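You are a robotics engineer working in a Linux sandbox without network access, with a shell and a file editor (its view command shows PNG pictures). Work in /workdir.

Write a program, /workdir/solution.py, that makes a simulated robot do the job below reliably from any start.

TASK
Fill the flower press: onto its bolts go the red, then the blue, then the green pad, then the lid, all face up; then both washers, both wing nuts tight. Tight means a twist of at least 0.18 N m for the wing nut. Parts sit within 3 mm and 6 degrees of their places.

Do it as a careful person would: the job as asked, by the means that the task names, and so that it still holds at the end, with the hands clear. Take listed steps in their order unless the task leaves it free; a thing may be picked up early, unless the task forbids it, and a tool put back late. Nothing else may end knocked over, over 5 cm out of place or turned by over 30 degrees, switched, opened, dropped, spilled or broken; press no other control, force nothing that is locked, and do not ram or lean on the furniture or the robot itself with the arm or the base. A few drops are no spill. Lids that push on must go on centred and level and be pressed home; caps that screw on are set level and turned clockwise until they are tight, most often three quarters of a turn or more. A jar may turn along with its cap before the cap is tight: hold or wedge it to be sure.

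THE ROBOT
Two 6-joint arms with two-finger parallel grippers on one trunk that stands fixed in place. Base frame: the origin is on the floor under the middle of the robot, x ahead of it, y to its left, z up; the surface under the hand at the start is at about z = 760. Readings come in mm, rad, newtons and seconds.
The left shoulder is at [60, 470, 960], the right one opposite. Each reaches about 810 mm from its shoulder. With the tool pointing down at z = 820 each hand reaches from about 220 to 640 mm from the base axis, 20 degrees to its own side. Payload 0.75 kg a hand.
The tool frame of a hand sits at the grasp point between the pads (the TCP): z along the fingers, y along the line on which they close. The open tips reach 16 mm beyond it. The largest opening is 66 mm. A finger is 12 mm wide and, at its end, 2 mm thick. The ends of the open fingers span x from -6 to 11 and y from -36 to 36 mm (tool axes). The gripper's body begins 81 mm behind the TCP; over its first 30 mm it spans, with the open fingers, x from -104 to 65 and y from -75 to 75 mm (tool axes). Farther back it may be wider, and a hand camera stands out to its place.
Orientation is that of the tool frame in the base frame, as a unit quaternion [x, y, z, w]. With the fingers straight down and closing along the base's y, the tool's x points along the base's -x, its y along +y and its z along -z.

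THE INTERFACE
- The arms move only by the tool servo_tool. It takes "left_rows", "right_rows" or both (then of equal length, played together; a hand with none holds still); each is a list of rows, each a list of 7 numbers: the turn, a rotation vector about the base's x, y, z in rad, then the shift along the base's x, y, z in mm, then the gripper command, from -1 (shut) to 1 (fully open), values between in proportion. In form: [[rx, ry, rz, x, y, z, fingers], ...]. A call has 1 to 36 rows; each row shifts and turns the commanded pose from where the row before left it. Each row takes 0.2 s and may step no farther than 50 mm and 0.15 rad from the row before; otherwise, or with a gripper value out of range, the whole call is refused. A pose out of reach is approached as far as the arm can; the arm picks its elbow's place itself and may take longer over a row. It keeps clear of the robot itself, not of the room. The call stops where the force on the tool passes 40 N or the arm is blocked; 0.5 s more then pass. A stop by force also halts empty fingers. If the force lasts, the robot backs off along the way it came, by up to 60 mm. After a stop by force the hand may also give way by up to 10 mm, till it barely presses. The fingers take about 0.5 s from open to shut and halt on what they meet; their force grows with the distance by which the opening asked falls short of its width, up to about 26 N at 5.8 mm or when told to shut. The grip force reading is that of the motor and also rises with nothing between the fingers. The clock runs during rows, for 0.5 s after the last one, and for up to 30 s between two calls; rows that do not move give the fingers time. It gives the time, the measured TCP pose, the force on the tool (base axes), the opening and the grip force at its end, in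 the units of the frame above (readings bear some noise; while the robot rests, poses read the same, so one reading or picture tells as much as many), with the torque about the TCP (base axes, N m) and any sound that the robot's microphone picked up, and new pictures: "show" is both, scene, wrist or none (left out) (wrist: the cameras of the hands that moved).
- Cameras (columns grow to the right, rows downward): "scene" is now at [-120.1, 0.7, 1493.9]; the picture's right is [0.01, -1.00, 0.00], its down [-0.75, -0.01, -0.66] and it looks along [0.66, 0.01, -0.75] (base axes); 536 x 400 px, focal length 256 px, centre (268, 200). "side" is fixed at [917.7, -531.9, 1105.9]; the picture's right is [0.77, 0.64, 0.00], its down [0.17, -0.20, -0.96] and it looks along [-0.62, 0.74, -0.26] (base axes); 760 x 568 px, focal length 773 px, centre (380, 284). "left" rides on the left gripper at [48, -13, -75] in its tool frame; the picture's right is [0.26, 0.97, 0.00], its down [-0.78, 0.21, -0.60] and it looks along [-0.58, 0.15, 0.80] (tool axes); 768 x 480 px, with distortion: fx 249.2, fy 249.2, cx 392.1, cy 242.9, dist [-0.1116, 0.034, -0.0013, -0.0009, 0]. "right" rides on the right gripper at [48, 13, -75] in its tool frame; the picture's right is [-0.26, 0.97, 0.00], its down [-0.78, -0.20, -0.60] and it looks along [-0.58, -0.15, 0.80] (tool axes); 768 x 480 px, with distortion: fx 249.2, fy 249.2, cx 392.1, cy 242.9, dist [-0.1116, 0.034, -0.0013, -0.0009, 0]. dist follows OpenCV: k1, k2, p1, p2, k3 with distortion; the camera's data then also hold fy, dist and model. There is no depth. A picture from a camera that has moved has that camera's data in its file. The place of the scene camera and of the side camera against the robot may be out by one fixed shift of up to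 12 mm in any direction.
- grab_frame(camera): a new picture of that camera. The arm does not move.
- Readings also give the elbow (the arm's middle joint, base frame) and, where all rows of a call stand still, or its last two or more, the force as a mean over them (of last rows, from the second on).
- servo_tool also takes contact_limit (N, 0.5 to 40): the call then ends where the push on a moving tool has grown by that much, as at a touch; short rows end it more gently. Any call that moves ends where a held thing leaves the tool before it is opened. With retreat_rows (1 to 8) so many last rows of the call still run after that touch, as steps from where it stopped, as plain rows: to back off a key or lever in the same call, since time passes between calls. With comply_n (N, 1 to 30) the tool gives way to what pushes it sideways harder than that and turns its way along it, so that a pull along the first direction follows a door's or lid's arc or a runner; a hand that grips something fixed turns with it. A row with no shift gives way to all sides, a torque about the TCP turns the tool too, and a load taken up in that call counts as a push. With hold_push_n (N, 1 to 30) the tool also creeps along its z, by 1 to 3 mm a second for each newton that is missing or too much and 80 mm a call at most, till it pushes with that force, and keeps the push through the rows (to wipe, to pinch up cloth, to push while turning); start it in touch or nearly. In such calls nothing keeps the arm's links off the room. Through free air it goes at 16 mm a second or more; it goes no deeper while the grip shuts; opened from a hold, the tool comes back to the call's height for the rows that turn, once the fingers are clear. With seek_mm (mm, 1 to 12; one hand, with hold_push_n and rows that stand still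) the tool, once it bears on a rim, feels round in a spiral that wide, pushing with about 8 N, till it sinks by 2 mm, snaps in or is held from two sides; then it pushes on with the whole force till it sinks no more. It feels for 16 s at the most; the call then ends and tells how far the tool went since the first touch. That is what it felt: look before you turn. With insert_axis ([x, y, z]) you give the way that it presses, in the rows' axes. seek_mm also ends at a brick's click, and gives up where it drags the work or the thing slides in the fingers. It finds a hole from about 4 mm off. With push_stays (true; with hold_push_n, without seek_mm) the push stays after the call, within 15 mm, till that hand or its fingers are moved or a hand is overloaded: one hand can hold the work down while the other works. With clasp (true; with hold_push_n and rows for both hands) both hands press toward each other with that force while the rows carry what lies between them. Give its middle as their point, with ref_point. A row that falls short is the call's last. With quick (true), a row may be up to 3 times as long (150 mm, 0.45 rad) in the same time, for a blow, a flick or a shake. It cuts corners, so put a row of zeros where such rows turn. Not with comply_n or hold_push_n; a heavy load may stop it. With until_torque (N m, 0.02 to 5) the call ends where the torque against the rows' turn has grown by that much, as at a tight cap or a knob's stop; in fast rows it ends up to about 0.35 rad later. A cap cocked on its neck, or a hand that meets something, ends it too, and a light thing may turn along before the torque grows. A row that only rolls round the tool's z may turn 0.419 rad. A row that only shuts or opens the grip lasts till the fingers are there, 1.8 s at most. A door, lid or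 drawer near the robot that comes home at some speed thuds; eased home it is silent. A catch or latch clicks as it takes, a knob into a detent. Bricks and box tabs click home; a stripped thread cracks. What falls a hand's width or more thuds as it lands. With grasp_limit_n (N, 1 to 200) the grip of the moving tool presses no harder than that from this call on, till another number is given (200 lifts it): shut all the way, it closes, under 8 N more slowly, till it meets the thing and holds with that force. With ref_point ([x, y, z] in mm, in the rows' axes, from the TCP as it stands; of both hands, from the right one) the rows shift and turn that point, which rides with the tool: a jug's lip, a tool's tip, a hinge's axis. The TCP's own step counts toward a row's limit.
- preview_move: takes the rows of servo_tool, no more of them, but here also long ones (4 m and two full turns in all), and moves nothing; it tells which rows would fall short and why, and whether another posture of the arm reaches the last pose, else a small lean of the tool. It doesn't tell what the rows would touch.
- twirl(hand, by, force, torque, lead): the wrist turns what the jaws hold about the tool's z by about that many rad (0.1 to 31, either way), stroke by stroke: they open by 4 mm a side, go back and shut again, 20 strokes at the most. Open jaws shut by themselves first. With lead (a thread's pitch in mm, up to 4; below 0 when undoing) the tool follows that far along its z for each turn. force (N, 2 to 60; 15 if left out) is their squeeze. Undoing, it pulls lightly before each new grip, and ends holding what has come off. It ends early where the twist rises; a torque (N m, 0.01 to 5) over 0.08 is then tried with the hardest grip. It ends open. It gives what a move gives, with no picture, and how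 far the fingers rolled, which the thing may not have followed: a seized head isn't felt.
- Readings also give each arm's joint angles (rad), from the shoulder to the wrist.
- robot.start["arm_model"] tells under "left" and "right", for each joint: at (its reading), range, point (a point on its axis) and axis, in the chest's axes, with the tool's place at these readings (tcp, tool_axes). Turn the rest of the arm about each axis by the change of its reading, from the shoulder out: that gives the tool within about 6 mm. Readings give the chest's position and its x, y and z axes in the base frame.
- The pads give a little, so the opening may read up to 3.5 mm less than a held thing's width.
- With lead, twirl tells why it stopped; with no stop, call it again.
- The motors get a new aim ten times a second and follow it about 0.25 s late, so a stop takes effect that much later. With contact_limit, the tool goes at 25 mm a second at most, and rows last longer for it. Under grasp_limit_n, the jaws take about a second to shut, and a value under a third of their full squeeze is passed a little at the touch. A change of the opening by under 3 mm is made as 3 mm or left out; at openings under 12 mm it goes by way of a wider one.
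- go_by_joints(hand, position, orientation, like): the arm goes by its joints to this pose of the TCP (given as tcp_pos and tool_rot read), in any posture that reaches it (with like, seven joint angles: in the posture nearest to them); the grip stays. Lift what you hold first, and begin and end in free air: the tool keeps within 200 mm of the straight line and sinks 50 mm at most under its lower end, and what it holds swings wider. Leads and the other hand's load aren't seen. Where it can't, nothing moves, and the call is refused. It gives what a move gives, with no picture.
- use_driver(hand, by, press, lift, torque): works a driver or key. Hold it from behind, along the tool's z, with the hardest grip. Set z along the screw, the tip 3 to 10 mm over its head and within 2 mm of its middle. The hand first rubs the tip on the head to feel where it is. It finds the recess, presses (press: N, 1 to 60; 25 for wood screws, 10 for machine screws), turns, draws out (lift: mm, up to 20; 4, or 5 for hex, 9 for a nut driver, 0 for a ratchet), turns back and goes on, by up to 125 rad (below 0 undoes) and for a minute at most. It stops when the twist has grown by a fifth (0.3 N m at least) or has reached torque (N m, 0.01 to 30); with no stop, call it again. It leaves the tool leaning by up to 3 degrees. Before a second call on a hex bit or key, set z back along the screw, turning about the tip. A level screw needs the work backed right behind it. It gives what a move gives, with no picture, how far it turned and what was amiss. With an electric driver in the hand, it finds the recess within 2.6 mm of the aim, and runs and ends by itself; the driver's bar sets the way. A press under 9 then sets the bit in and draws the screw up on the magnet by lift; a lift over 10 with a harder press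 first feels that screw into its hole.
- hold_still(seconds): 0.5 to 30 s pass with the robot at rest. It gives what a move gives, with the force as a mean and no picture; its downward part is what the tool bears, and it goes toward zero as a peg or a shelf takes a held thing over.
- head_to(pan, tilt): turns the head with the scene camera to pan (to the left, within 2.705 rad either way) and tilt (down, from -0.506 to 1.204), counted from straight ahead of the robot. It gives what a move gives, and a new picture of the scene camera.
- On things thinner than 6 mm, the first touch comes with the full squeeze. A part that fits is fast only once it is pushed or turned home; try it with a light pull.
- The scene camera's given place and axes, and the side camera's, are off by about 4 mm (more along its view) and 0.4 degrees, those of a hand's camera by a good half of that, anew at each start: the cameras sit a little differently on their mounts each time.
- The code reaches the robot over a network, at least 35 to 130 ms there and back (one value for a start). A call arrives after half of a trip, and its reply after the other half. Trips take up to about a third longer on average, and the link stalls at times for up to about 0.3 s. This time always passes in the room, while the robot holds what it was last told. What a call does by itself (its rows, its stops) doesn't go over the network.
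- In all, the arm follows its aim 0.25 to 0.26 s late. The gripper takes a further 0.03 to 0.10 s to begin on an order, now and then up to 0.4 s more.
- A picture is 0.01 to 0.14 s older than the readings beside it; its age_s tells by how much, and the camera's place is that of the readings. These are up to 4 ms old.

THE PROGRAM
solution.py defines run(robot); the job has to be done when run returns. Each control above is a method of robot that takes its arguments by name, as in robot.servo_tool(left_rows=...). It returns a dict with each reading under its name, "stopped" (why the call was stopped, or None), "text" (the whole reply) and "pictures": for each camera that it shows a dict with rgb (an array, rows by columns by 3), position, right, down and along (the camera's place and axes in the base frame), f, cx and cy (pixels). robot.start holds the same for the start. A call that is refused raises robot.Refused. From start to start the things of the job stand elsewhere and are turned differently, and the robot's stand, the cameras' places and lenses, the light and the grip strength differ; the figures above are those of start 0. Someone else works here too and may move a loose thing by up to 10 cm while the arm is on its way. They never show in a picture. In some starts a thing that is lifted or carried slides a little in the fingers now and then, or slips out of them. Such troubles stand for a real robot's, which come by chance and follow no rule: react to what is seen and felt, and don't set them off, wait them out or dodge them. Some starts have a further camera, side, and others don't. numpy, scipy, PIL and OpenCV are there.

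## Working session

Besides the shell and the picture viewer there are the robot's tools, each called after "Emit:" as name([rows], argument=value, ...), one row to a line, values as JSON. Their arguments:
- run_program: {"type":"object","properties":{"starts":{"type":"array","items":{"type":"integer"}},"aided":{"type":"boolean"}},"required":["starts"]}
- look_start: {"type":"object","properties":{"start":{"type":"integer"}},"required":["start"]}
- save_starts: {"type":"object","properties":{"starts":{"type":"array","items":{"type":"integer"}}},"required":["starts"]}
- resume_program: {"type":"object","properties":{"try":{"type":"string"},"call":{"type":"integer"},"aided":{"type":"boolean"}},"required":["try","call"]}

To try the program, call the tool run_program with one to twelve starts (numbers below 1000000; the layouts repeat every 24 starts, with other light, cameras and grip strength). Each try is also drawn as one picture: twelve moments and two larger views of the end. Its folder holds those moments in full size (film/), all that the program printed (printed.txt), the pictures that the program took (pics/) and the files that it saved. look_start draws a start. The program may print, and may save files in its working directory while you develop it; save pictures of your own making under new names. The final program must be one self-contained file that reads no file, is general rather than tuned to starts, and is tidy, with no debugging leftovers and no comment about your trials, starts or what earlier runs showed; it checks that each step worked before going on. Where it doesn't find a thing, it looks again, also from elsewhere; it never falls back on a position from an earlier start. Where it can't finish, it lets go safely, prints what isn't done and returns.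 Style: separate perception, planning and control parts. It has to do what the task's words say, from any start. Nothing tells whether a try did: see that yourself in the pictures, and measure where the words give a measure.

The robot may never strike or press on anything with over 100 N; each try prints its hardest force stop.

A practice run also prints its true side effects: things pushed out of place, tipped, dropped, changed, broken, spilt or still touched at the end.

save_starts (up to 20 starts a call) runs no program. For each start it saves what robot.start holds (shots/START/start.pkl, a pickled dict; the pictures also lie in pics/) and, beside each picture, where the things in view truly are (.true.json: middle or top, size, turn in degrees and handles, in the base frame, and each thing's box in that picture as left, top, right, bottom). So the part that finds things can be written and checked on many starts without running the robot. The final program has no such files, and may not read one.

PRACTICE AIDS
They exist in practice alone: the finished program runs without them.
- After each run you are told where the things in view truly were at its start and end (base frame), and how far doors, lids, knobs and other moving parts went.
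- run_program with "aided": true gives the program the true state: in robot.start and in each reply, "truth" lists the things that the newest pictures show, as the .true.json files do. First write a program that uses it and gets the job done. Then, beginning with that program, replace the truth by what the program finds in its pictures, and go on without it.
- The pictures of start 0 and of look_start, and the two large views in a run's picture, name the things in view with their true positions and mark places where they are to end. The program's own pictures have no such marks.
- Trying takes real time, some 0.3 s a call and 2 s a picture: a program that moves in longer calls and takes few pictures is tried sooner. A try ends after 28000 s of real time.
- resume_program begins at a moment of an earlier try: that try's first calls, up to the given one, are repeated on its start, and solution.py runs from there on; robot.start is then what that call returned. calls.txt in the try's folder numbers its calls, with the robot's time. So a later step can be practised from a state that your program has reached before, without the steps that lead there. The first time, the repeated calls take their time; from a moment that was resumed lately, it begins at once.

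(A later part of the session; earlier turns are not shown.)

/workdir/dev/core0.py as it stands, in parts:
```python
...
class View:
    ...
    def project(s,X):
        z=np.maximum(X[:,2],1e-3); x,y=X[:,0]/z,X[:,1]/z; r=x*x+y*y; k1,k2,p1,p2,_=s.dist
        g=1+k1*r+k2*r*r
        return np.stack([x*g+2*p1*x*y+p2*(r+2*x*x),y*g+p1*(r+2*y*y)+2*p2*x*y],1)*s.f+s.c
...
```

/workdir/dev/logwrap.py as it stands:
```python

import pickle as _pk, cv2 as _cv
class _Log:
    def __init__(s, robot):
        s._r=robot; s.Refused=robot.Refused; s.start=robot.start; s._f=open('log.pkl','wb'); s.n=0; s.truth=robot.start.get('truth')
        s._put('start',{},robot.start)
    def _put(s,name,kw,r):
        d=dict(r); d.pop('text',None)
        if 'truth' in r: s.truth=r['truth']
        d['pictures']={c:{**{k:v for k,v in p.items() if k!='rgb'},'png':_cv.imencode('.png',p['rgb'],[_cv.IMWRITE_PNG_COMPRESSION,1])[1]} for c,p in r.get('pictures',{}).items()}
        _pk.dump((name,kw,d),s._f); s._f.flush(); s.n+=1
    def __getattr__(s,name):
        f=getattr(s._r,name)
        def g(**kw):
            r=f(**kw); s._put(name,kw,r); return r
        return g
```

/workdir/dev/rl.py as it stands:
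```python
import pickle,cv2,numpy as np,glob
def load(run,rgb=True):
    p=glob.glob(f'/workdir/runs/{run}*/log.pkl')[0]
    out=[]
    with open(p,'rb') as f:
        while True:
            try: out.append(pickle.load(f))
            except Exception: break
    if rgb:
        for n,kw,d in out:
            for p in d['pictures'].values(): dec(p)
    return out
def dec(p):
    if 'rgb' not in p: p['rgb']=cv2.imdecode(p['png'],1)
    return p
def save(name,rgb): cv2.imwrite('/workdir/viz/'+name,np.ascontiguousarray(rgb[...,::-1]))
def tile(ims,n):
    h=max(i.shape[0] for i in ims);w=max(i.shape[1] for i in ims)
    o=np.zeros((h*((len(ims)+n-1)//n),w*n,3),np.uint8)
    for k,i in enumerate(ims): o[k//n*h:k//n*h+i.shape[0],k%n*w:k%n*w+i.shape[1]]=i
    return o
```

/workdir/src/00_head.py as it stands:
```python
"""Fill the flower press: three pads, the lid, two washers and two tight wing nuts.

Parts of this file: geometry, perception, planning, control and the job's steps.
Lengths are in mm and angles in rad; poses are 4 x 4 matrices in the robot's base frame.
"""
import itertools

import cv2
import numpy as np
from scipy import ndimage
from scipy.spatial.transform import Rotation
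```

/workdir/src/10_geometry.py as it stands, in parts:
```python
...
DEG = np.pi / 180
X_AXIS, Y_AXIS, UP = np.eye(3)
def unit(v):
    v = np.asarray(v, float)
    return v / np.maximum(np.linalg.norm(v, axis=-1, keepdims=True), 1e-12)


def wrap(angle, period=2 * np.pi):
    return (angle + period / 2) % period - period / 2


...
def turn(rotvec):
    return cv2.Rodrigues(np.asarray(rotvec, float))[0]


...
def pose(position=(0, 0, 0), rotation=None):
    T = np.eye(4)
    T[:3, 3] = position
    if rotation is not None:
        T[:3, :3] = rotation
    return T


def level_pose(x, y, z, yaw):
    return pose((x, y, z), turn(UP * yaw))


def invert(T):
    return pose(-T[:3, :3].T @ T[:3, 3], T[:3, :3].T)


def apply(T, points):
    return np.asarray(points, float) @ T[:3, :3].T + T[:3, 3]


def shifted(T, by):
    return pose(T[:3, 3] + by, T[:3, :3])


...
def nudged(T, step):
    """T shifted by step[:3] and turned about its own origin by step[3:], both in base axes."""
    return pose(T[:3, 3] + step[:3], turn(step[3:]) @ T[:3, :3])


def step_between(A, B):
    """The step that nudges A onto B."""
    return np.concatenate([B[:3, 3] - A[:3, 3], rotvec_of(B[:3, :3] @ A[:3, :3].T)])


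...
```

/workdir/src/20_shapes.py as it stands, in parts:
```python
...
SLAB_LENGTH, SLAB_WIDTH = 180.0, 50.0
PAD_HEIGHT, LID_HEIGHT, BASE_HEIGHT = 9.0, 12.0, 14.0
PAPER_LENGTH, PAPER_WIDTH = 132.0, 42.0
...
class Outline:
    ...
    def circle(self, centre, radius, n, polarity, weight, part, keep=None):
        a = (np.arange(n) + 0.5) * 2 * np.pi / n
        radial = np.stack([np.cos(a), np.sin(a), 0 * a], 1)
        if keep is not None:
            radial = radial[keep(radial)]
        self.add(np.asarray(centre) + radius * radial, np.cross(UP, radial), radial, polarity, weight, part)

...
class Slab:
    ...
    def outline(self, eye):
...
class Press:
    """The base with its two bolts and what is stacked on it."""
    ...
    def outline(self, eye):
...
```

```bash
cd /workdir; cat > src/15_kinematics.py <<'E'

JOINTS = [0, 1, 3, 4, 5, 6]         # the entries of a seven-angle reading that move


class Kinematics:
    """One arm. Joint angles are as read; `offsets` turns them into the true ones."""

    def __init__(self, start, side):
        model, chest = start["arm_model"][side], np.array(start["chest position"])
        self.limits = np.array(model["range"])[JOINTS]
        self.offsets = np.zeros(6)
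        self._set_home(unit(np.array(model["axis"])[JOINTS]), np.array(model["point"])[JOINTS] + chest,
                       pose(model["tcp"] + chest, Rotation.from_matrix(np.array(model["tool_axes"]).T).as_matrix()))
        self._set_home(*self._chain(-np.array(model["at"])[JOINTS]))
        self.shoulder, elbow, wrist = self._points[[1, 2, 4]]
        self._links = elbow - self.shoulder, wrist - elbow
        self._wrist_in_tool = apply(invert(self._home), wrist)

    def _set_home(self, axes, points, tool):
        self._axes, self._points, self._home = axes, points, tool

    def _chain(self, q):
        R, t, axes, points = np.eye(3), np.zeros(3), np.empty((6, 3)), np.empty((6, 3))
        for i in range(6):
            axes[i], points[i] = R @ self._axes[i], R @ self._points[i] + t
            R = R @ turn(self._axes[i] * q[i])
            t = points[i] - R @ self._points[i]
        return axes, points, pose(t, R) @ self._home

    def read_tool(self, q):
        return self._chain(q)[2]

    def tool(self, q):
        return self._chain(q + self.offsets)[2]

    def skeleton(self, q):
        """Shoulder, elbow and wrist, and the tool's pose."""
        _, points, tool = self._chain(q + self.offsets)
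        return points[[1, 2, 4]], tool

    def jacobian(self, q, point):
        axes, points, _ = self._chain(q + self.offsets)
        return np.vstack([np.cross(axes, point - points).T, axes.T])

    def solve(self, tool, margin=0.06):
        """Joint angles for a true tool pose (elbow up, wrist bent down), or None."""
        a = self._axes
        wrist = apply(tool, self._wrist_in_tool) - self.shoulder
        ahead = unit(np.cross(a[1], UP))
        upper, fore = (np.linalg.norm(link) for link in self._links)
        upper_rise, fore_rise = (np.arctan2(link[2], link @ ahead) for link in self._links)
        cosine = (wrist @ wrist - upper ** 2 - fore ** 2) / (2 * upper * fore)
        if not -0.95 < cosine < np.cos(0.3):
            return None
        bend = np.arccos(cosine)
        rise = np.arctan2(wrist[2], np.hypot(*wrist[:2])) + np.arctan2(fore * np.sin(bend), upper + fore * cosine)
        q = np.zeros(6)
        q[0] = wrap(np.arctan2(wrist[1], wrist[0]) - np.arctan2(ahead[1], ahead[0])) * np.sign(a[0, 2])
        q[1] = upper_rise - rise
        q[2] = wrap(bend - upper_rise + fore_rise)
        rest = (turn(a[0] * q[0]) @ turn(a[1] * q[1]) @ turn(a[2] * q[2])).T @ tool[:3, :3] @ self._home[:3, :3].T
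        frame = np.array([a[3], a[4], np.cross(a[3], a[4])])
        rest = frame @ rest @ frame.T
        q[3] = np.arctan2(rest[1, 0], -rest[2, 0])
        q[4] = np.arccos(np.clip(rest[0, 0], -1, 1))
        q[5] = np.arctan2(rest[0, 1], rest[0, 2]) * np.sign(a[5] @ a[3])
        q -= self.offsets
        if q[4] < 0.22 or abs(q[3]) > 2.3 or (q < self.limits[:, 0] + margin).any() or (q > self.limits[:, 1] - margin).any():
            return None
        return q

E
cat > src/50_control.py <<'E'

# ======================================================================================
# Control
# ======================================================================================

FULL_OPENING = 66.0
MAX_ROWS = 36


class JointLag:
    """Learns how far each soft joint stays off its command: sag under gravity, and friction."""

    def __init__(self):
        # Per joint: constant part, part per gravity lever, half width of the friction band.
        self.terms = np.array([[0, 0, 3], [-7, 6.7, 6], [5, 0, 5], [0, 6, 3], [1, 5, 3.5], [0, 0, 3]]) * 1e-3
        spread = np.array([[2, 0, 1], [6, 2, 1.5], [6, 2, 2], [2, 3, 1], [2, 3, 1], [2, 0, 1]]) * 1e-3
        self.cov = np.array([np.diag(s ** 2) for s in spread])

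    @staticmethod
    def _features(lever, direction):
        loaded = 1 + np.array([0, 0.5, 0, 0, 0, 0]) * np.abs(lever)
        return np.stack([np.ones(6), lever, -direction * loaded], 1)

    def predict(self, lever, direction):
        return (self._features(lever, direction) * self.terms).sum(1)

    def learn(self, lever, direction, lag, travel):
        self.cov[:, 0, 0] += (0.0004 + min(0.01 * travel, 0.003)) ** 2
        for j, f in enumerate(self._features(lever, direction)):
            if direction[j]:
                gain = self.cov[j] @ f / (f @ self.cov[j] @ f + 0.002 ** 2)
                self.terms[j] += gain * np.clip(lag[j] - f @ self.terms[j], -0.015, 0.015)
                self.cov[j] -= np.outer(gain, f @ self.cov[j])
        self.terms[:, 2] = np.maximum(self.terms[:, 2], 0.001)


class Arm:
    """Moves one arm along joint paths, making up for sag and friction."""

    JUMP = np.array([1.0, 2.2, 2.2, 1.5, 1.5, 1.5]) * 1e-3      # scatter of a joint once it is moved at all

    def __init__(self, robot, side, on_reply):
        self.robot, self.side, self.on_reply = robot, side, on_reply
        self.kin = Kinematics(robot.start, side)
        self.lag = JointLag()
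        self.fingers = FULL_OPENING
        self.read(robot.start)
        self.aim = self.q.copy()
        self.aim_known = False
        self.stopped = None

    def read(self, reply):
        """Merge the coarse joint readings with the finer reading of the tool."""
        q = np.array(reply[self.side + "_joint angles"])[JOINTS]
        read = pose(reply[self.side + "_tcp_pos"], Rotation.from_quat(reply[self.side + "_tool_rot"]).as_matrix())
        weight = 1 / np.array([0.17, 0.17, 0.17, 0.0008, 0.0008, 0.0008])
        J = self.kin.jacobian(q, self.kin.tool(q)[:3, 3]) * weight[:, None]
        error = step_between(self.kin.read_tool(q), read) * weight
        self.q = q + np.linalg.solve(J.T @ J + np.eye(6) / 0.0006 ** 2, J.T @ error)
        self.opening = reply[self.side + "_opening"]
        self.force = np.array(reply[self.side + "_force"])
        self.torque = np.array(reply[self.side + "_wrist_torque"])

    @property
    def tool(self):
        return self.kin.tool(self.q)

    def _lever(self, q):
        return -self.kin.jacobian(q, apply(self.kin.tool(q), (0, 0, -110)))[2] / 100

    def command_for(self, q, direction=np.zeros(6)):
        return q - self.lag.predict(self._lever(q), direction)

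    def reset_aim(self, q=None):
        """Give the arm an absolute aim, so that later steps start from a known command."""
        aim = self.command_for(self.q if q is None else q)
        T = self.kin.read_tool(aim)
        self.on_reply(self.robot.go_by_joints(
            hand=self.side, position=T[:3, 3].tolist(), like=np.insert(aim, 2, 0).tolist(),
            orientation=Rotation.from_matrix(T[:3, :3]).as_quat().tolist()))
        self.aim, self.aim_known = aim, True

    def send(self, aims, fingers=None, **options):
        """Command one row per aim. Returns False if the robot stopped the call."""
        fingers = np.broadcast_to(self.fingers if fingers is None else fingers, len(aims))
        poses = [self.kin.read_tool(q) for q in [self.aim, *aims]]
        rows = [np.roll(step_between(a, b), 3).tolist() + [float(np.clip(2 * f / FULL_OPENING - 1, -1, 1))]
                for a, b, f in zip(poses, poses[1:], fingers)]
        for first in range(0, len(rows), MAX_ROWS):
            chunk = rows[first:first + MAX_ROWS]
            reply = self.robot.servo_tool(**{self.side + "_rows": chunk}, **options)
            self.on_reply(reply)
            self.fingers, self.stopped = fingers[first + len(chunk) - 1], reply["stopped"]
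            if self.stopped:
                self.aim, self.aim_known = self.command_for(self.q), False
                return False
        self.aim = aims[-1]
        return True

    def follow(self, path, learn=True, rest=True):
        """Go through one joint vector per row, then centre the command in the friction band."""
        direction, mark, aims = np.zeros(6), self.q.copy(), []
        for q in path:
            moved = np.abs(q - mark) > 0.0004
            direction, mark = np.where(moved, np.sign(q - mark), direction), np.where(moved, q, mark)
            aims.append(self.command_for(q, direction))
        travel = np.abs(path[-1] - self.q).max()
        if not self.send(aims + ([aims[-1], aims[-1], self.command_for(path[-1])] if rest else [])):
            return False
        if learn:
            self.lag.learn(self._lever(self.q), direction, self.q - aims[-1], travel)
        return True

    def glide(self, waypoints, speed=150.0, **options):
        """Ease through joint waypoints at up to `speed` mm a second."""
        qs = np.array([self.q, *waypoints])
        tools = [self.kin.tool(q) for q in qs]
        steps = np.array([step_between(a, b) for a, b in zip(tools, tools[1:])])
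        lengths = np.maximum.reduce([np.linalg.norm(steps[:, :3], axis=1), 260 * np.linalg.norm(steps[:, 3:], axis=1),
                                     np.abs(np.diff(qs, axis=0) * [500, 400, 300, 230, 230, 230]).max(1)])
        along = np.concatenate([[0], np.cumsum(lengths + 1e-6)])
        share = [1.0]
        while max(share) * along[-1] > 0.2 * speed:
            n = len(share) + 1
            share = np.minimum(np.minimum(np.arange(1, n + 1), np.arange(n, 0, -1)), 4) ** 1.5
            share = share / share.sum()
        path = np.stack([np.interp(np.cumsum(share) * along[-1], along, qs[:, j]) for j in range(6)], 1)
        return self.follow(list(path), **options)

    def correction(self, target, point, tolerance):
        """Joints that bring `point` of the tool nearest to its target, leaving alone those that gain too little."""
        at = self.tool @ pose(point)
        error = step_between(at, target @ pose(point)) / tolerance
        J = self.kin.jacobian(self.q, at[:3, 3]) / np.asarray(tolerance)[:, None]
        scatter = (J ** 2).sum(0) * self.JUMP ** 2
        best, least = np.zeros(6), error @ error
        for used in itertools.product((0.0, 1.0), repeat=6):
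            A = J * used
            change = np.linalg.solve(A.T @ A + np.eye(6) / 0.3 ** 2, A.T @ error)
            cost = np.sum((A @ change - error) ** 2) + scatter @ used
            if cost < least:
                best, least = change, cost
        return self.q + best

    def miss(self, target, point=(0, 0, 0)):
        return step_between(self.tool @ pose(point), target @ pose(point))

    def settle(self, target, point=(0, 0, 0), tolerance=(0.7, 0.7, 1.0, 0.015, 0.015, 0.015), tries=6):
        """Correct until `point` of the tool is within tolerance of where the target pose puts it."""
        for _ in range(tries):
            if (np.abs(self.miss(target, point)) < tolerance).all():
                return True
            q = self.correction(target, point, tolerance)
            if np.array_equal(q, self.q) or not self.glide([q], speed=40):
                break
        return bool((np.abs(self.miss(target, point)) < tolerance).all())

    def set_fingers(self, opening, rows=4, **options):
        """Open or shut evenly over the rows."""
        begin = min(self.fingers, self.opening) if opening < self.opening else max(self.fingers, self.opening - 6)
        return self.send([self.aim] * (rows + 1), np.append(np.linspace(begin, opening, rows + 1)[1:], opening), **options)

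E
cat > dev/exp_base.py <<'E'

def hand(az,tilt=0,roll=0):
    return turn(UP*az*DEG)@turn(-Y_AXIS*tilt*DEG)@np.diag([-1.,1,-1])@turn(UP*roll*DEG)
class X:
    def __init__(s,robot,sync=('left','right')):
        np.set_printoptions(precision=1,suppress=True,linewidth=200)
        s.r=_Log(robot); s.A={}
        for h in('left','right'): s.A[h]=Arm(s.r,h,s.rep)
        s.L,s.R=s.A['left'],s.A['right']
        s.L.kin.offsets=np.array([-3,3,0,1.5,28.5,-25.5])*1e-3; s.R.kin.offsets=np.array([-13,-4.5,4.5,32,14.5,21])*1e-3
        for h in sync: s.A[h].reset_aim()
    def rep(s,r):
        for a in s.A.values(): a.read(r)
        if r['stopped']: print('STOP',r['stopped'])
        for l in r['text'].split('\n'):
            if 'sound' in l or 'hear' in l: print(l)
    def line(s,a,T,speed=120,settle=True,pt=(0,0,10),**kw):
        T0=a.tool; st=step_between(T0,T); n=int(max(np.linalg.norm(st[:3])/8,np.linalg.norm(st[3:])/0.05))+1
        qs=[a.kin.solve(nudged(T0,st*f)) for f in np.linspace(0,1,n+1)[1:]]
        assert qs[-1] is not None,('unreachable',T)
        a.glide([q for q in qs if q is not None],speed,**kw)
        if settle:
            m0=a.miss(T,pt); n0=s.r.n; a.settle(T,pt,(.4,.4,.8,.012,.012,.005)); print('  move',T[:3,3],'first',m0*[1,1,1,1e3,1e3,1e3],'after',s.r.n-n0,a.miss(T,pt)*[1,1,1,1e3,1e3,1e3])
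    def jmove(s,a,T):
        q=a.kin.solve(T); assert q is not None,('unreachable',T); a.glide(np.linspace(a.q,q,12)[1:])
    def snap(s,cam,*names):
        s.r.grab_frame(camera=cam); print('snap',s.r.n-1,cam,[(t['name'][-8:],t['centre'],t['yaw'],t['tilt']) for t in s.r.truth if any(n in t['name'] for n in names)])
    def true(s,name,near=(0,0,0)):
        return min([t for t in s.r.truth if name in t['name']],key=lambda t:np.linalg.norm(np.array(t['centre'])-near))
E
cat > dev/mkexp.sh <<'E'
#!/bin/bash
cd /workdir; cat src/00_head.py src/10_geometry.py src/15_kinematics.py src/50_control.py dev/logwrap.py dev/exp_base.py - > solution.py
E
chmod +x dev/mkexp.sh; dev/mkexp.sh <<'E'
def run(robot):
    x=X(robot); L=x.L
    x.jmove(x.R,pose((300,-300,1000),hand(30)))
    # close looks at a bolt
    x.jmove(L,pose((496,153,880),hand(-88)))
    x.line(L,pose((496,153,835),hand(-88,10)));x.snap('left')
    x.line(L,pose((496,153,825),hand(-88,40)));x.snap('left')
    x.line(L,pose((496,153,880),hand(-88,20)),settle=False)
    # is the base loose?
    R=hand(-87.9,30); g=np.array([498.6,78.2,764])-16*R[:,2]
    x.line(L,pose(g+[0,0,90],R))
    x.line(L,pose(g+[0,0,20],R));x.snap('left')
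    x.line(L,pose(g+[0,0,1],R),40)
    L.set_fingers(40);print(L.opening);x.snap('left','base');x.snap('side')
    x.line(L,pose(g+[0,0,20],R),40);x.snap('left','base')
    x.line(L,pose(g+[60,50,20],R),60);x.snap('left','base')
    x.line(L,pose(g+[60,50,1],R),30,settle=False,learn=False)
    L.set_fingers(66)
    x.line(L,pose(g+[60,50,100],R),60);x.snap('left','base')
E
```

```text
(no output)
```

Emit:
run_program(starts=[0], aided=true)

```text
start 0: the program ran to its end; ended at 69 s after 42 calls; force stops 0; side effects: none; picture: runs/008_start0/film.png
truly, at the start (base frame, mm): flower press base middle [499.0, 78.0, 794.0], turned -88.0 degrees; poppy pad middle [334.0, -28.0, 777.0], turned -92.0 degrees; cornflower pad middle [419.0, 183.0, 777.0], turned -92.0 degrees; blotter pad middle [341.0, 186.0, 777.0], turned -92.0 degrees; flower press lid middle [412.0, -31.0, 779.0], turned -92.0 degrees; thick washer middle [511.0, 203.0, 763.0], turned 162.0 degrees; thick washer middle [487.0, -73.0, 763.0], turned 23.0 degrees; wing nut middle [626.0, 215.0, 766.0], turned 102.0 degrees; wing nut middle [445.0, -202.0, 766.0], turned 110.0 degrees; drying board middle [377.0, 77.0, 766.0], turned -92.0 degrees
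truly, at the end (base frame, mm): flower press base middle [563.0, 129.0, 794.0], turned -88.0 degrees; poppy pad middle [334.0, -28.0, 777.0], turned -92.0 degrees; cornflower pad middle [419.0, 183.0, 777.0], turned -92.0 degrees; blotter pad middle [341.0, 186.0, 777.0], turned -92.0 degrees; flower press lid middle [412.0, -31.0, 779.0], turned -92.0 degrees; thick washer middle [511.0, 203.0, 763.0], turned 162.0 degrees; thick washer middle [487.0, -73.0, 763.0], turned 23.0 degrees; wing nut middle [626.0, 215.0, 766.0], turned 102.0 degrees; wing nut middle [445.0, -202.0, 766.0], turned 110.0 degrees; drying board middle [377.0, 77.0, 766.0], turned -92.0 degrees; sketch block middle [825.0, 140.0, 764.0], turned -95.0 degrees; large paper block middle [805.0, -65.0, 765.0], turned -87.0 degrees; round brush middle [614.0, -525.0, 775.0], turned 90.0 degrees
truly, parts that move: sketchbook cover turns from 0 (shut) to 180 (open) degrees: 180 at the start, 180 to 180 on the way, 180 at the end
  move [496. 153. 835.] first [ 1.8  0.   2.5 -0.1 -5.2 -1.4] after 3 [-0.1  0.2 -0.5  3.1  2.8 -2.1]
snap 9 left []
  move [496. 153. 825.] first [-0.9  0.8 -1.1  3.5  9.2 10. ] after 1 [-0.  -0.3 -0.4 -2.  -5.  -0.7]
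snap 12 left []
  move [498.3  86.2 867.9] first [ 0.7  0.6 -0.2 -0.  -2.  -0.1] after 2 [-0.2  0.2  0.1 -2.7  4.4  1.3]
  move [498.3  86.2 797.9] first [ 0.  -0.9  1.8 -1.2 -2.8 -2. ] after 5 [ 0.1  0.2  0.6  2.9 -1.2  3.3]
snap 23 left []
  move [498.3  86.2 778.9] first [ 0.9  0.9 -0.2  0.7  0.5  5.9] after 3 [-0.   0.3 -0.3 -2.6  0.9 -1.1]
49.3
snap 29 left [('ess base', [503.0, 78.0, 794.0], -88.0, 0)]
snap 30 side []
  move [498.3  86.2 797.9] first [  1.5  -1.6   5.6  -6.1 -10.1  -1. ] after 1 [-0.2  0.  -0.5  1.6  1.2  0.5]
snap 33 left [('ess base', [503.0, 79.0, 813.0], -88.0, 1)]
  move [558.3 136.2 797.9] first [-0.2 -0.4 -0.7 -3.9  3.2  3.3] after 1 [-0.2  0.  -1.4 -1.2  0.5  0.1]
snap 36 left [('ess base', [563.0, 128.0, 814.0], -88.0, 0)]
  move [558.3 136.2 877.9] first [ 0.3  0.2 -1.3  3.2  3.4  1.3] after 2 [ 0.1 -0.2 -0.6 -0.4  3.7  3.8]
snap 42 left [('ess base', [563.0, 129.0, 794.0], -88.0, 0)]
```

```bash
cd /workdir; cat > dev/ov.py <<'E'
exec(open('/workdir/dev/core0.py').read()); exec(open('/workdir/src/15_kinematics.py').read()); exec(open('/workdir/src/50_control.py').read())
OFF={'left':np.array([-3,3,0,1.5,28.5,-25.5])*1e-3,'right':np.array([-13,-4.5,4.5,32,14.5,21])*1e-3}
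MT={'left':nudged(pose((47.2,-12.3,-76.2),turn([-.5443,-.4194,1.2654])),np.array([-.2,-1,3.6,.0073,.002,.0004])),'right':nudged(pose((47.5,12.8,-76.2),turn([-.4465,-.583,1.76])),np.array([-.2,-1.1,0,-.002,.0023,.0004]))}
class Fake:
    def __init__(s,d): s.start=d
def camera(L,i,h):
    a=Arm(Fake(L[0][2]),h,None); a.kin.offsets=OFF[h]
    k=i
    while h+'_tcp_pos' not in L[k][2]: k-=1
    a.read(L[k][2]); d=dict(L[k][2]); d['pictures']=L[i][2]['pictures']; dec(d['pictures'][h])
    return View(d,h),a.tool,a.tool@MT[h]
def dots(im,v,C,X,col,k=1,o=(0,0)):
    Xc=apply(invert(C),X); 
    for u in v.project(Xc[Xc[:,2]>10]): 
        if abs(u).max()<3000: cv2.circle(im,tuple((((u-o+.5)*k-.5)*16).round().astype(int).tolist()),12,col,-1,cv2.LINE_AA,4)
E
cat > /tmp/o.py <<'E'
exec(open('/workdir/dev/ov.py').read())
L=load('008',False); ims=[]
for i,x in ((9,498.6),(12,498.6),(23,498.6),(29,503)):
    v,T,C=camera(L,i,'left'); o=(250,60); im=cv2.resize(v.rgb[60:310,250:550],None,fx=2.6,fy=2.6,interpolation=cv2.INTER_CUBIC)
    B=level_pose(x,78.2,760,-87.9*DEG)
    dots(im,v,C,apply(B,Press().outline(apply(invert(B),C[:3,3])).point),(255,0,255),2.6,o)
    w=v.d['left_opening']/2
    dots(im,v,C,apply(T,[(a,b*w,16) for a in np.linspace(-6,6,7) for b in(1,-1)]),(0,255,0),2.6,o)
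    ims.append(im)
save('a.png',tile(ims,2))
E
python3 /tmp/o.py
```

```text
(no output)
```

View /workdir/viz/a.png

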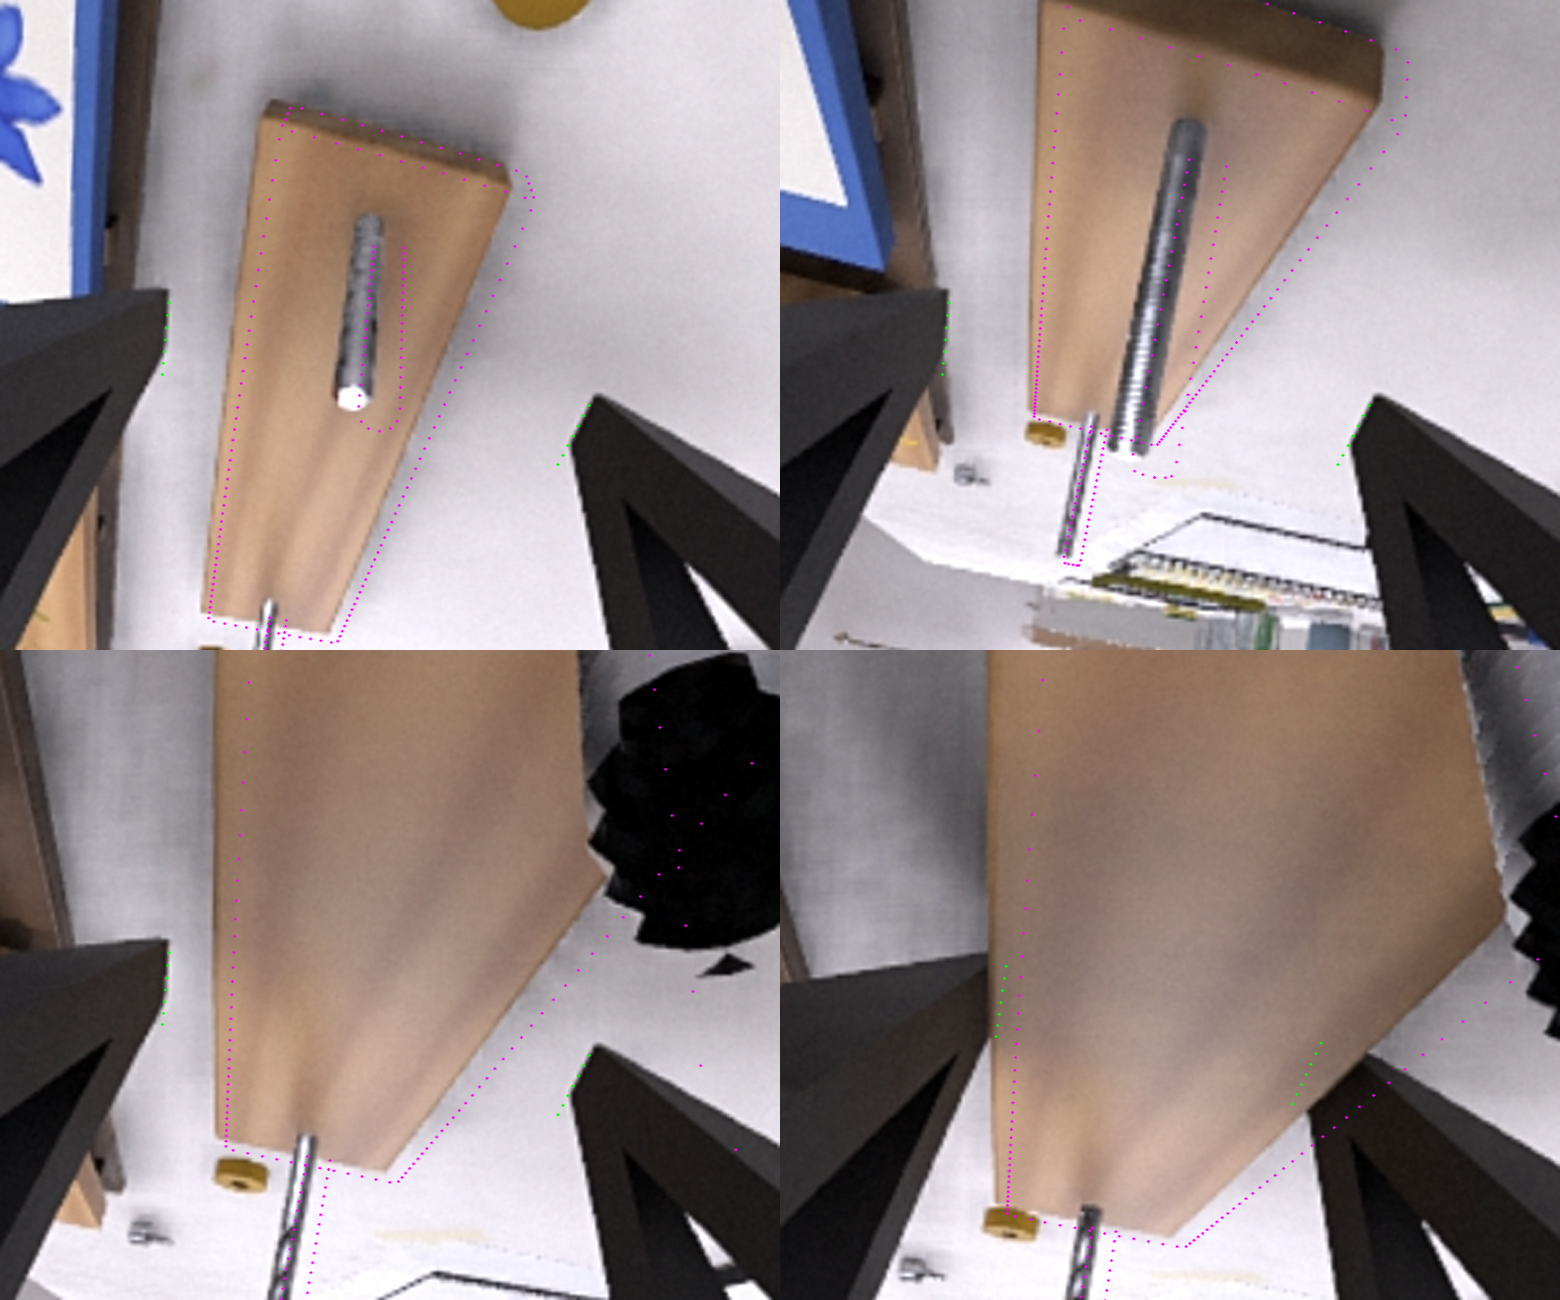

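```bash
cd /workdir; cat > dev/em.py <<'E'
exec(open('/workdir/dev/ov.py').read())
from scipy.optimize import least_squares
L=load('005',False)
D=[x for x in pickle.load(open('/tmp/cf2.pkl','rb')) if np.sqrt(np.trace(x[6][:3,:3]))<0.8 and x[0] not in (6,24,27,29,31,33)]
for h in ('left','right'):
    a=Arm(Fake(L[0][2]),h,None); K=a.kin; E=[x for x in D if x[1]==h]
    M=pose((47.7,-12.65,-75),turn([-.5438,-.4185,1.2638])) if h=='left' else pose((47.7,12.65,-75),turn([-.4482,-.5822,1.7592]))
    Q=[]
    for e in E: a.read(L[e[0]][2]); Q.append(a.q)
    for name,sig in (('noshift',[40]*6+[2]*3+[4]*3+[.01]*6+[.01]*6),('shift',[40]*6+[2]*3+[4]*3+[.01]*6+[5]*3+[.01]*3),('shift+rot',[40]*6+[2]*3+[4]*3+[.01]*6+[5]*3+[10]*3),('shift+flex',[40]*6+[2]*3+[4]*3+[10]*6+[5]*3+[.01]*3)):
        def res(x,raw=False):
            r=[]
            for e,q in zip(E,Q):
                qq=q+x[:6]*1e-3+1e-3*(x[12:18]*a._lever(q))
                C=K.read_tool(qq)@nudged(M,x[6:12]*[1,1,1,1e-3,1e-3,1e-3])
                C=pose(x[18:21])@pose(K.shoulder,turn(x[21:24]*1e-3))@pose(-K.shoulder)@C
                s=step_between(C,e[5])*[1,1,1,1e3,1e3,1e3]; r.append(s if raw else s/[.2,.2,.2,1,1,1])
            return np.array(r) if raw else np.r_[np.ravel(r),x/sig]
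        s=least_squares(res,np.zeros(24),x_scale=sig); r=res(s.x,True)
        print(h,name,'off',s.x[:6].round(1),'mount',s.x[6:12].round(1),'flex',s.x[12:18].round(1),'base',s.x[18:].round(1),'sd',r.std(0),round(s.cost))
E
python3 dev/em.py | sed 's/  */ /g'
```

```text
left noshift off [ -5.2 16.2 -20.5 0.8 35.4 -31.9] mount [-0.5 0.2 1.5 7.6 2.3 0.3] flex [-0. -0. -0. -0. -0. 0.] base [ 0. -0. 0. -0. 0. 0.] sd [0.63 0.85 0.49 1.81 1.72 1.54] 337
left shift off [ 1.7 -0.7 3.9 1.3 28.5 -26.1] mount [-0.4 -0.7 3.2 6.9 1.4 0.4] flex [ 0. 0. 0. 0. -0. -0.] base [ 6.6 0.5 0.1 -0. 0. -0. ] sd [0.25 0.26 0.34 1.27 1.32 0.91] 81
left shift+rot off [ 1.3 -3.3 4.7 -1.5 27.7 -25.6] mount [-0.4 -0.7 3.3 6.5 1.5 0.4] flex [-0. 0. 0. 0. -0. 0.] base [ 6.4 0.1 0.4 -1. 3.8 -0.1] sd [0.21 0.21 0.3 1.17 1.43 0.98] 70
left shift+flex off [ 1.6 -8.3 3.8 1.6 29. -26.2] mount [-0.4 -0.8 3.3 6.8 1.7 0.4] flex [ 0. 0.9 0.9 2.1 -0.6 -0. ] base [ 7. 0.2 -0.8 -0. 0. -0. ] sd [0.25 0.25 0.31 1.16 1.36 0.92] 76
right noshift off [-14. -0.1 -3.3 29.8 18.3 14.1] mount [-0.2 -1.7 -1.2 -3.2 2.7 0.5] flex [ 0. -0. 0. -0. 0. 0.] base [ 0. -0. -0. 0. 0. -0.] sd [0.55 0.33 0.5 2.01 3.71 0.86] 192
right shift off [-4.6 -6.8 4.4 31.3 16.1 22.1] mount [-0.4 -1.1 -0.8 -1.5 3.1 0.4] flex [-0. -0. -0. 0. 0. -0.] base [ 4.8 -3. -0.9 0. 0. -0. ] sd [0.46 0.13 0.46 1.26 2.3 0.85] 95
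right shift+rot off [-5.6 0.3 2. 27.3 15.4 22.2] mount [-0.2 -1.1 -0.8 -0.9 3.9 0.4] flex [-0. -0. 0. 0. 0. -0.] base [ 3.8 -2.6 -0.3 6.3 -0.3 -0.3] sd [0.43 0.12 0.31 1.09 2.25 0.87] 74
right shift+flex off [-4.2 -1.8 4.1 31.6 15.9 22.5] mount [-0.4 -1.1 -0.7 -1.4 2.9 0.4] flex [-0. -0.8 -0.1 5.7 2.4 -0. ] base [ 4.9 -3.2 -0.5 0. 0. -0. ] sd [0.46 0.14 0.43 1.26 2.15 0.89] 90
```

```bash
cd /workdir; python3 - <<'E'
s=open('src/15_kinematics.py').read()
s=s.replace('''"""One arm. Joint angles are as read; `offsets` turns them into the true ones."""''','''"""One arm. Joint angles are as read; `offsets` and the shift `stand` turn read poses into true ones."""''')
s=s.replace("self.offsets = np.zeros(6)\n","self.offsets, self.stand = np.zeros(6), np.zeros(3)\n")
s=s.replace("return self._chain(q + self.offsets)[2]","return shifted(self._chain(q + self.offsets)[2], self.stand)")
s=s.replace("return points[[1, 2, 4]], tool","return points[[1, 2, 4]] + self.stand, shifted(tool, self.stand)")
s=s.replace("np.cross(axes, point - points)","np.cross(axes, point - self.stand - points)")
s=s.replace("self._wrist_in_tool) - self.shoulder","self._wrist_in_tool) - self.stand - self.shoulder")
open('src/15_kinematics.py','w').write(s)
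s=open('dev/exp_base.py').read()
s=s.replace("s.L.kin.offsets=np.array([-3,3,0,1.5,28.5,-25.5])*1e-3; s.R.kin.offsets=np.array([-13,-4.5,4.5,32,14.5,21])*1e-3","s.L.kin.offsets=np.array([1.7,-0.7,3.9,1.3,28.5,-26.1])*1e-3; s.R.kin.offsets=np.array([-4.6,-6.8,4.4,31.3,16.1,22.1])*1e-3; s.L.kin.stand=np.array([6.6,.5,.3]); s.R.kin.stand=np.array([4.8,-3,-.7])")
s=s.replace("a.settle(T,pt,(.4,.4,.8,.012,.012,.005)); print(","ok=a.settle(T,pt,(.4,.4,.8,.012,.012,.005)); ok or print(")
s=s.replace("    def true(","""    def tr(s,name,near=(0,0,0)):
        t=s.true(name,near); return t['centre'],t['yaw'],t['tilt']
    def true(""")
open('dev/exp_base.py','w').write(s)
s=open('dev/ov.py').read()
import re
s=re.sub(r"OFF=.*\nMT=.*\n","""OFF={'left':np.array([1.7,-0.7,3.9,1.3,28.5,-26.1])*1e-3,'right':np.array([-4.6,-6.8,4.4,31.3,16.1,22.1])*1e-3}
ST={'left':np.array([6.6,.5,.3]),'right':np.array([4.8,-3,-.7])}
MT={'left':nudged(pose((47.7,-12.65,-75),turn([-.5438,-.4185,1.2638])),np.array([-.4,-.7,3.2,.0069,.0014,.0004])),'right':nudged(pose((47.7,12.65,-75),turn([-.4482,-.5822,1.7592])),np.array([-.4,-1.1,-.8,-.0015,.0031,.0004]))}
""",s)
s=s.replace("a.kin.offsets=OFF[h]","a.kin.offsets=OFF[h]; a.kin.stand=ST[h]")
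open('dev/ov.py','w').write(s)
E
sed -i 's/PAD_HEIGHT, LID_HEIGHT, BASE_HEIGHT = 9.0, 12.0, 14.0/PAD_HEIGHT, LID_HEIGHT, BASE_HEIGHT = 9.0, 12.0, 13.0/' src/20_shapes.py
dev/mkexp.sh <<'E'
def run(robot):
    x=X(robot); L=x.L
    x.jmove(x.R,pose((300,-300,1000),hand(30)))
    B=level_pose(498.62,78.16,760,-87.88*DEG); z=773
    for name,P,h,offs in (('poppy',level_pose(334.15,-28.17,773,-91.85*DEG),9,[(0,1.2)]),('cornfl',level_pose(419.12,183.21,773,-91.88*DEG),9,[(0,2.0),(0,0)]),('blotter',level_pose(341.1,185.76,773,-91.87*DEG),9,[(0,3),(2,0),(0,0)]),('lid',level_pose(412.16,-30.73,773,-91.87*DEG),12,[(0,0)])):
        R=hand(0,12); G=pose(np.array([0,0,2.5])-16*R[:,2],R)
        x.jmove(L,shifted(P@G,UP*90)); x.line(L,shifted(P@G,UP*15)); x.snap('left',name)
        x.line(L,P@G,40); L.set_fingers(0,8); print(name,L.opening,x.tr(name))
        x.line(L,shifted(P@G,UP*75),settle=False); x.snap('left',name)
        x.line(L,B@pose((0,40,80))@G);x.snap('left',name)
        for o in offs:
            x.line(L,B@pose((*o,74))@G,60); x.snap('left',name,'base')
            for zz in (70,66,62,58):
                T=B@pose((*o,zz))@G
                L.glide([L.correction(T,(0,0,10),(.4,.4,.8,.012,.012,.005))],20,learn=False); print(o,zz,L.miss(T)*[1,1,1,1e3,1e3,1e3],x.tr(name),x.tr('base'))
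            x.snap('left',name,'base')
            if x.true(name)['tilt']<2 and x.true(name)['foot_top_z'][0]<823: break
            x.line(L,B@pose((*o,80))@G,60)
        x.line(L,B@pose((0,0,z-760+1))@G,30,settle=False,learn=False); print(x.tr(name))
        L.set_fingers(66); x.line(L,B@pose((0,0,100))@G,settle=False); x.snap('left',name,'base'); z+=h
        t=x.true('base')
        if np.linalg.norm(np.array(t['centre'][:2])-B[:2,3])>0.9: B=level_pose(*t['centre'][:2],760,t['yaw']*DEG)
    x.snap('side')
E
```

```text
(no output)
```

Emit:
run_program(starts=[0], aided=true)

```text
start 0: the program ran to its end; ended at 263 s after 160 calls; force stops 0; side effects: none; picture: runs/009_start0/film.png
truly, at the start (base frame, mm): flower press base middle [499.0, 78.0, 794.0], turned -88.0 degrees; poppy pad middle [334.0, -28.0, 777.0], turned -92.0 degrees; cornflower pad middle [419.0, 183.0, 777.0], turned -92.0 degrees; blotter pad middle [341.0, 186.0, 777.0], turned -92.0 degrees; flower press lid middle [412.0, -31.0, 779.0], turned -92.0 degrees; thick washer middle [511.0, 203.0, 763.0], turned 162.0 degrees; thick washer middle [487.0, -73.0, 763.0], turned 23.0 degrees; wing nut middle [626.0, 215.0, 766.0], turned 102.0 degrees; wing nut middle [445.0, -202.0, 766.0], turned 110.0 degrees; drying board middle [377.0, 77.0, 766.0], turned -92.0 degrees
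truly, at the end (base frame, mm): flower press base middle [499.0, 78.0, 794.0], turned -88.0 degrees; poppy pad middle [500.0, 77.0, 778.0], turned -88.0 degrees; cornflower pad middle [500.0, 77.0, 787.0], turned -88.0 degrees; blotter pad middle [499.0, 78.0, 796.0], turned -88.0 degrees; flower press lid middle [499.0, 78.0, 807.0], turned -88.0 degrees; thick washer middle [511.0, 203.0, 763.0], turned 162.0 degrees; thick washer middle [487.0, -73.0, 763.0], turned 23.0 degrees; wing nut middle [626.0, 215.0, 766.0], turned 102.0 degrees; wing nut middle [445.0, -202.0, 766.0], turned 110.0 degrees; drying board middle [377.0, 77.0, 766.0], turned -92.0 degrees; sketch block middle [825.0, 140.0, 764.0], turned -95.0 degrees; large paper block middle [805.0, -65.0, 765.0], turned -87.0 degrees; round brush middle [614.0, -525.0, 775.0], turned 90.0 degrees
truly, parts that move: sketchbook cover turns from 0 (shut) to 180 (open) degrees: 180 at the start, 180 to 180 on the way, 180 at the end
88.0, 1) ([499.0, 78.0, 794.0], -88.0, 0)
(0, 3) 66 [-1.1  0.9 -2.8  1.4  1.3  1.1] ([503.0, 78.0, 834.0], -88.0, 0) ([499.0, 78.0, 794.0], -88.0, 0)
(0, 3) 62 [-1.2  1.  -6.   1.8  0.1  0.7] ([503.0, 77.0, 833.0], -88.0, 0) ([499.0, 78.0, 794.0], -88.0, 0)
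(0, 3) 58 [-1.6  1.2 -9.9 13.5 12.6 -1.2] ([503.0, 77.0, 833.0], -88.0, 0) ([499.0, 78.0, 794.0], -88.0, 0)
snap 106 left [('ess base', [499.0, 78.0, 794.0], -88.0, 0), ('tter pad', [503.0, 77.0, 833.0], -88.0, 0)]
  move [498.6  79.5 852.2] first [-0.3  0.2 -1.2 -0.6 -0.5 -0.7] after 1 [ 0.  -0.1 -0.9 -1.4 -1.5 -0.6]
snap 110 left [('ess base', [499.0, 78.0, 794.0], -88.0, 0), ('tter pad', [499.0, 76.0, 840.0], -88.0, 1)]
(2, 0) 70 [-0.9 -0.2 -0.6 -4.6  1.  -0.8] ([500.0, 77.0, 836.0], -88.0, 1) ([499.0, 78.0, 794.0], -88.0, 0)
(2, 0) 66 [-0.3 -0.4 -0.2 -2.4  1.6 -3.5] ([499.0, 77.0, 831.0], -88.0, 1) ([499.0, 78.0, 794.0], -88.0, 0)
(2, 0) 62 [-0.  -0.4  2.4 -4.7 -4.6  0.6] ([499.0, 77.0, 825.0], -88.0, 1) ([499.0, 78.0, 794.0], -88.0, 0)
(2, 0) 58 [ 0.  -0.3  0.1 -3.3 -2.3 -0.3] ([499.0, 77.0, 823.0], -88.0, 1) ([499.0, 78.0, 794.0], -88.0, 0)
snap 115 left [('ess base', [499.0, 78.0, 794.0], -88.0, 0), ('tter pad', [499.0, 77.0, 823.0], -88.0, 1)]
([499.0, 78.0, 797.0], -88.0, 1)
snap 119 left [('ess base', [499.0, 78.0, 794.0], -88.0, 0), ('tter pad', [499.0, 78.0, 796.0], -88.0, 0)]
  move [412.3 -27.4 806.2] first [-0.8  0.4 -0.8 -0.5 -0.   1.7] after 6 [-0.6  0.3 -0.3 -0.1 -0.5 -1.4]
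snap 128 left [('ress lid', [412.0, -31.0, 779.0], -92.0, 0)]
lid 49.3 ([412.0, -31.0, 779.0], -92.0, 0)
snap 137 left [('ress lid', [412.0, -31.0, 856.0], -92.0, 0)]
snap 143 left [('ress lid', [539.0, 80.0, 847.0], -88.0, 0)]
snap 150 left [('ess base', [499.0, 78.0, 794.0], -88.0, 0), ('ress lid', [499.0, 78.0, 839.0], -88.0, 0)]
(0, 0) 70 [-0.   0.2  1.1 -0.5 -3.4 -1.6] ([499.0, 78.0, 835.0], -88.0, 0) ([499.0, 78.0, 794.0], -88.0, 0)
(0, 0) 66 [-0.3  0.4 -1.4  1.7 -0.3 -2.1] ([499.0, 78.0, 834.0], -88.0, 0) ([499.0, 78.0, 794.0], -88.0, 0)
(0, 0) 62 [-0.4 -0.3 -0.2 -4.6 -2.6 -2.3] ([499.0, 79.0, 828.0], -88.0, 0) ([499.0, 78.0, 794.0], -88.0, 0)
(0, 0) 58 [-0.6  0.  -1.2 -0.3  1.  -4.8] ([499.0, 78.0, 825.0], -88.0, 0) ([499.0, 78.0, 794.0], -88.0, 0)
snap 155 left [('ess base', [499.0, 78.0, 794.0], -88.0, 0), ('ress lid', [499.0, 78.0, 825.0], -88.0, 0)]
([499.0, 78.0, 807.0], -88.0, 0)
snap 159 left [('ess base', [499.0, 78.0, 794.0], -88.0, 0), ('ress lid', [499.0, 78.0, 807.0], -88.0, 0)]
snap 160 side []
```

```bash
cd /workdir; grep -v move runs/009_start0/printed.txt | head -32 | sed "s/('ess base', \[499.0, 78.0, 794.0\], -88.0, 0),//; s/(\[499.0, 78.0, 794.0\], -88.0, 0)//; s/\.0//g; s/  */ /g"; tail -2 runs/009_start0/calls.txt; cat > dev/sh.py <<'E'
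import sys; sys.path.insert(0,'/workdir/dev')
from rl import *
L=load(sys.argv[1],False); ims=[]
for a in sys.argv[2:]:
    i,*c=a.split(','); im=dec(list(L[int(i)][2]['pictures'].values())[-1])['rgb']
    if c:
        x,y,w=map(int,c); h=w*480//768; im=cv2.resize(cv2.getRectSubPix(im,(w,h),(x+.5,y+.5)),(768,480),interpolation=cv2.INTER_CUBIC)
    im=im[:480].copy(); cv2.putText(im,i,(5,25),0,0.9,(255,255,0),2); ims.append(im)
save('a.png',tile(ims,2))
E
python3 dev/sh.py 009 143 150 115 160,450,400,260
```

```text
snap 6 left [('oppy pad', [334, -28, 777], -92, 0)]
poppy 49 ([335, -28, 778], -92, 0)
snap 10 left [('oppy pad', [334, -28, 851], -92, 0)]
snap 18 left [('oppy pad', [538, 80, 844], -87, 0)]
snap 26 left [ ('oppy pad', [500, 78, 840], -87, 0)]
(0, 1.2) 70 [-1. 0.5 -0.6 5.7 9. -1.3] ([501, 78, 834], -88, 0) 
(0, 1.2) 66 [-1. 0.8 -3.1 4.9 7. -2.9] ([501, 78, 833], -87, 0) 
(0, 1.2) 62 [-1.1 1.2 -6.9 6.4 6.2 -6. ] ([501, 77, 833], -87, 0) 
(0, 1.2) 58 [ -1.4 1.5 -10.7 8.5 6.2 -7.3] ([501, 77, 833], -87, 0) 
snap 31 left [ ('oppy pad', [501, 77, 833], -87, 0)]
([499, 77, 779], -87, 0)
snap 42 left [ ('oppy pad', [499, 77, 778], -87, 0)]
snap 47 left [('ower pad', [419, 183, 777], -92, 0)]
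cornfl 49 ([419, 183, 778], -92, 0)
snap 57 left [('ower pad', [420, 182, 851], -91, 1)]
snap 62 left [('ower pad', [538, 80, 843], -88, 0)]
snap 70 left [ ('ower pad', [501, 78, 839], -88, 1)]
(0, 2) 70 [ 1.1 0.1 1.2 0.9 -10.6 0.6] ([500, 78, 833], -88, 1) 
(0, 2) 66 [ 0.2 0.3 -1.6 2.4 -3.9 1.5] ([500, 78, 831], -88, 0) 
(0, 2) 62 [ 0.3 0.8 -2.6 6.5 -0.3 1.6] ([500, 77, 828], -88, 0) 
(0, 2) 58 [ 0.4 -0.5 2.4 -3.7 -5.5 2.4] ([500, 79, 820], -88, 0) 
snap 75 left [ ('ower pad', [500, 79, 820], -88, 0)]
([500, 78, 788], -87, 0)
snap 79 left [ ('ower pad', [500, 78, 787], -87, 0)]
snap 84 left [('tter pad', [341, 186, 777], -92, 0)]
blotter 49 ([341, 186, 778], -92, 0)
snap 90 left [('tter pad', [341, 185, 854], -92, 0)]
snap 98 left [('tter pad', [539, 80, 845], -88, 0)]
snap 101 left [ ('tter pad', [502, 79, 840], -88, 0)]
(0, 3) 70 [-0.2 -0.2 1.4 -3.1 -2.5 1.9] ([502, 79, 834], -88, 1) 
(0, 3) 66 [-1.1 0.9 -2.8 1.4 1.3 1.1] ([503, 78, 834], -88, 0) 
(0, 3) 62 [-1.2 1. -6. 1.8 0.1 0.7] ([503, 77, 833], -88, 0) 
159 263.0 s grab_frame
160 263.1 s grab_frame
```

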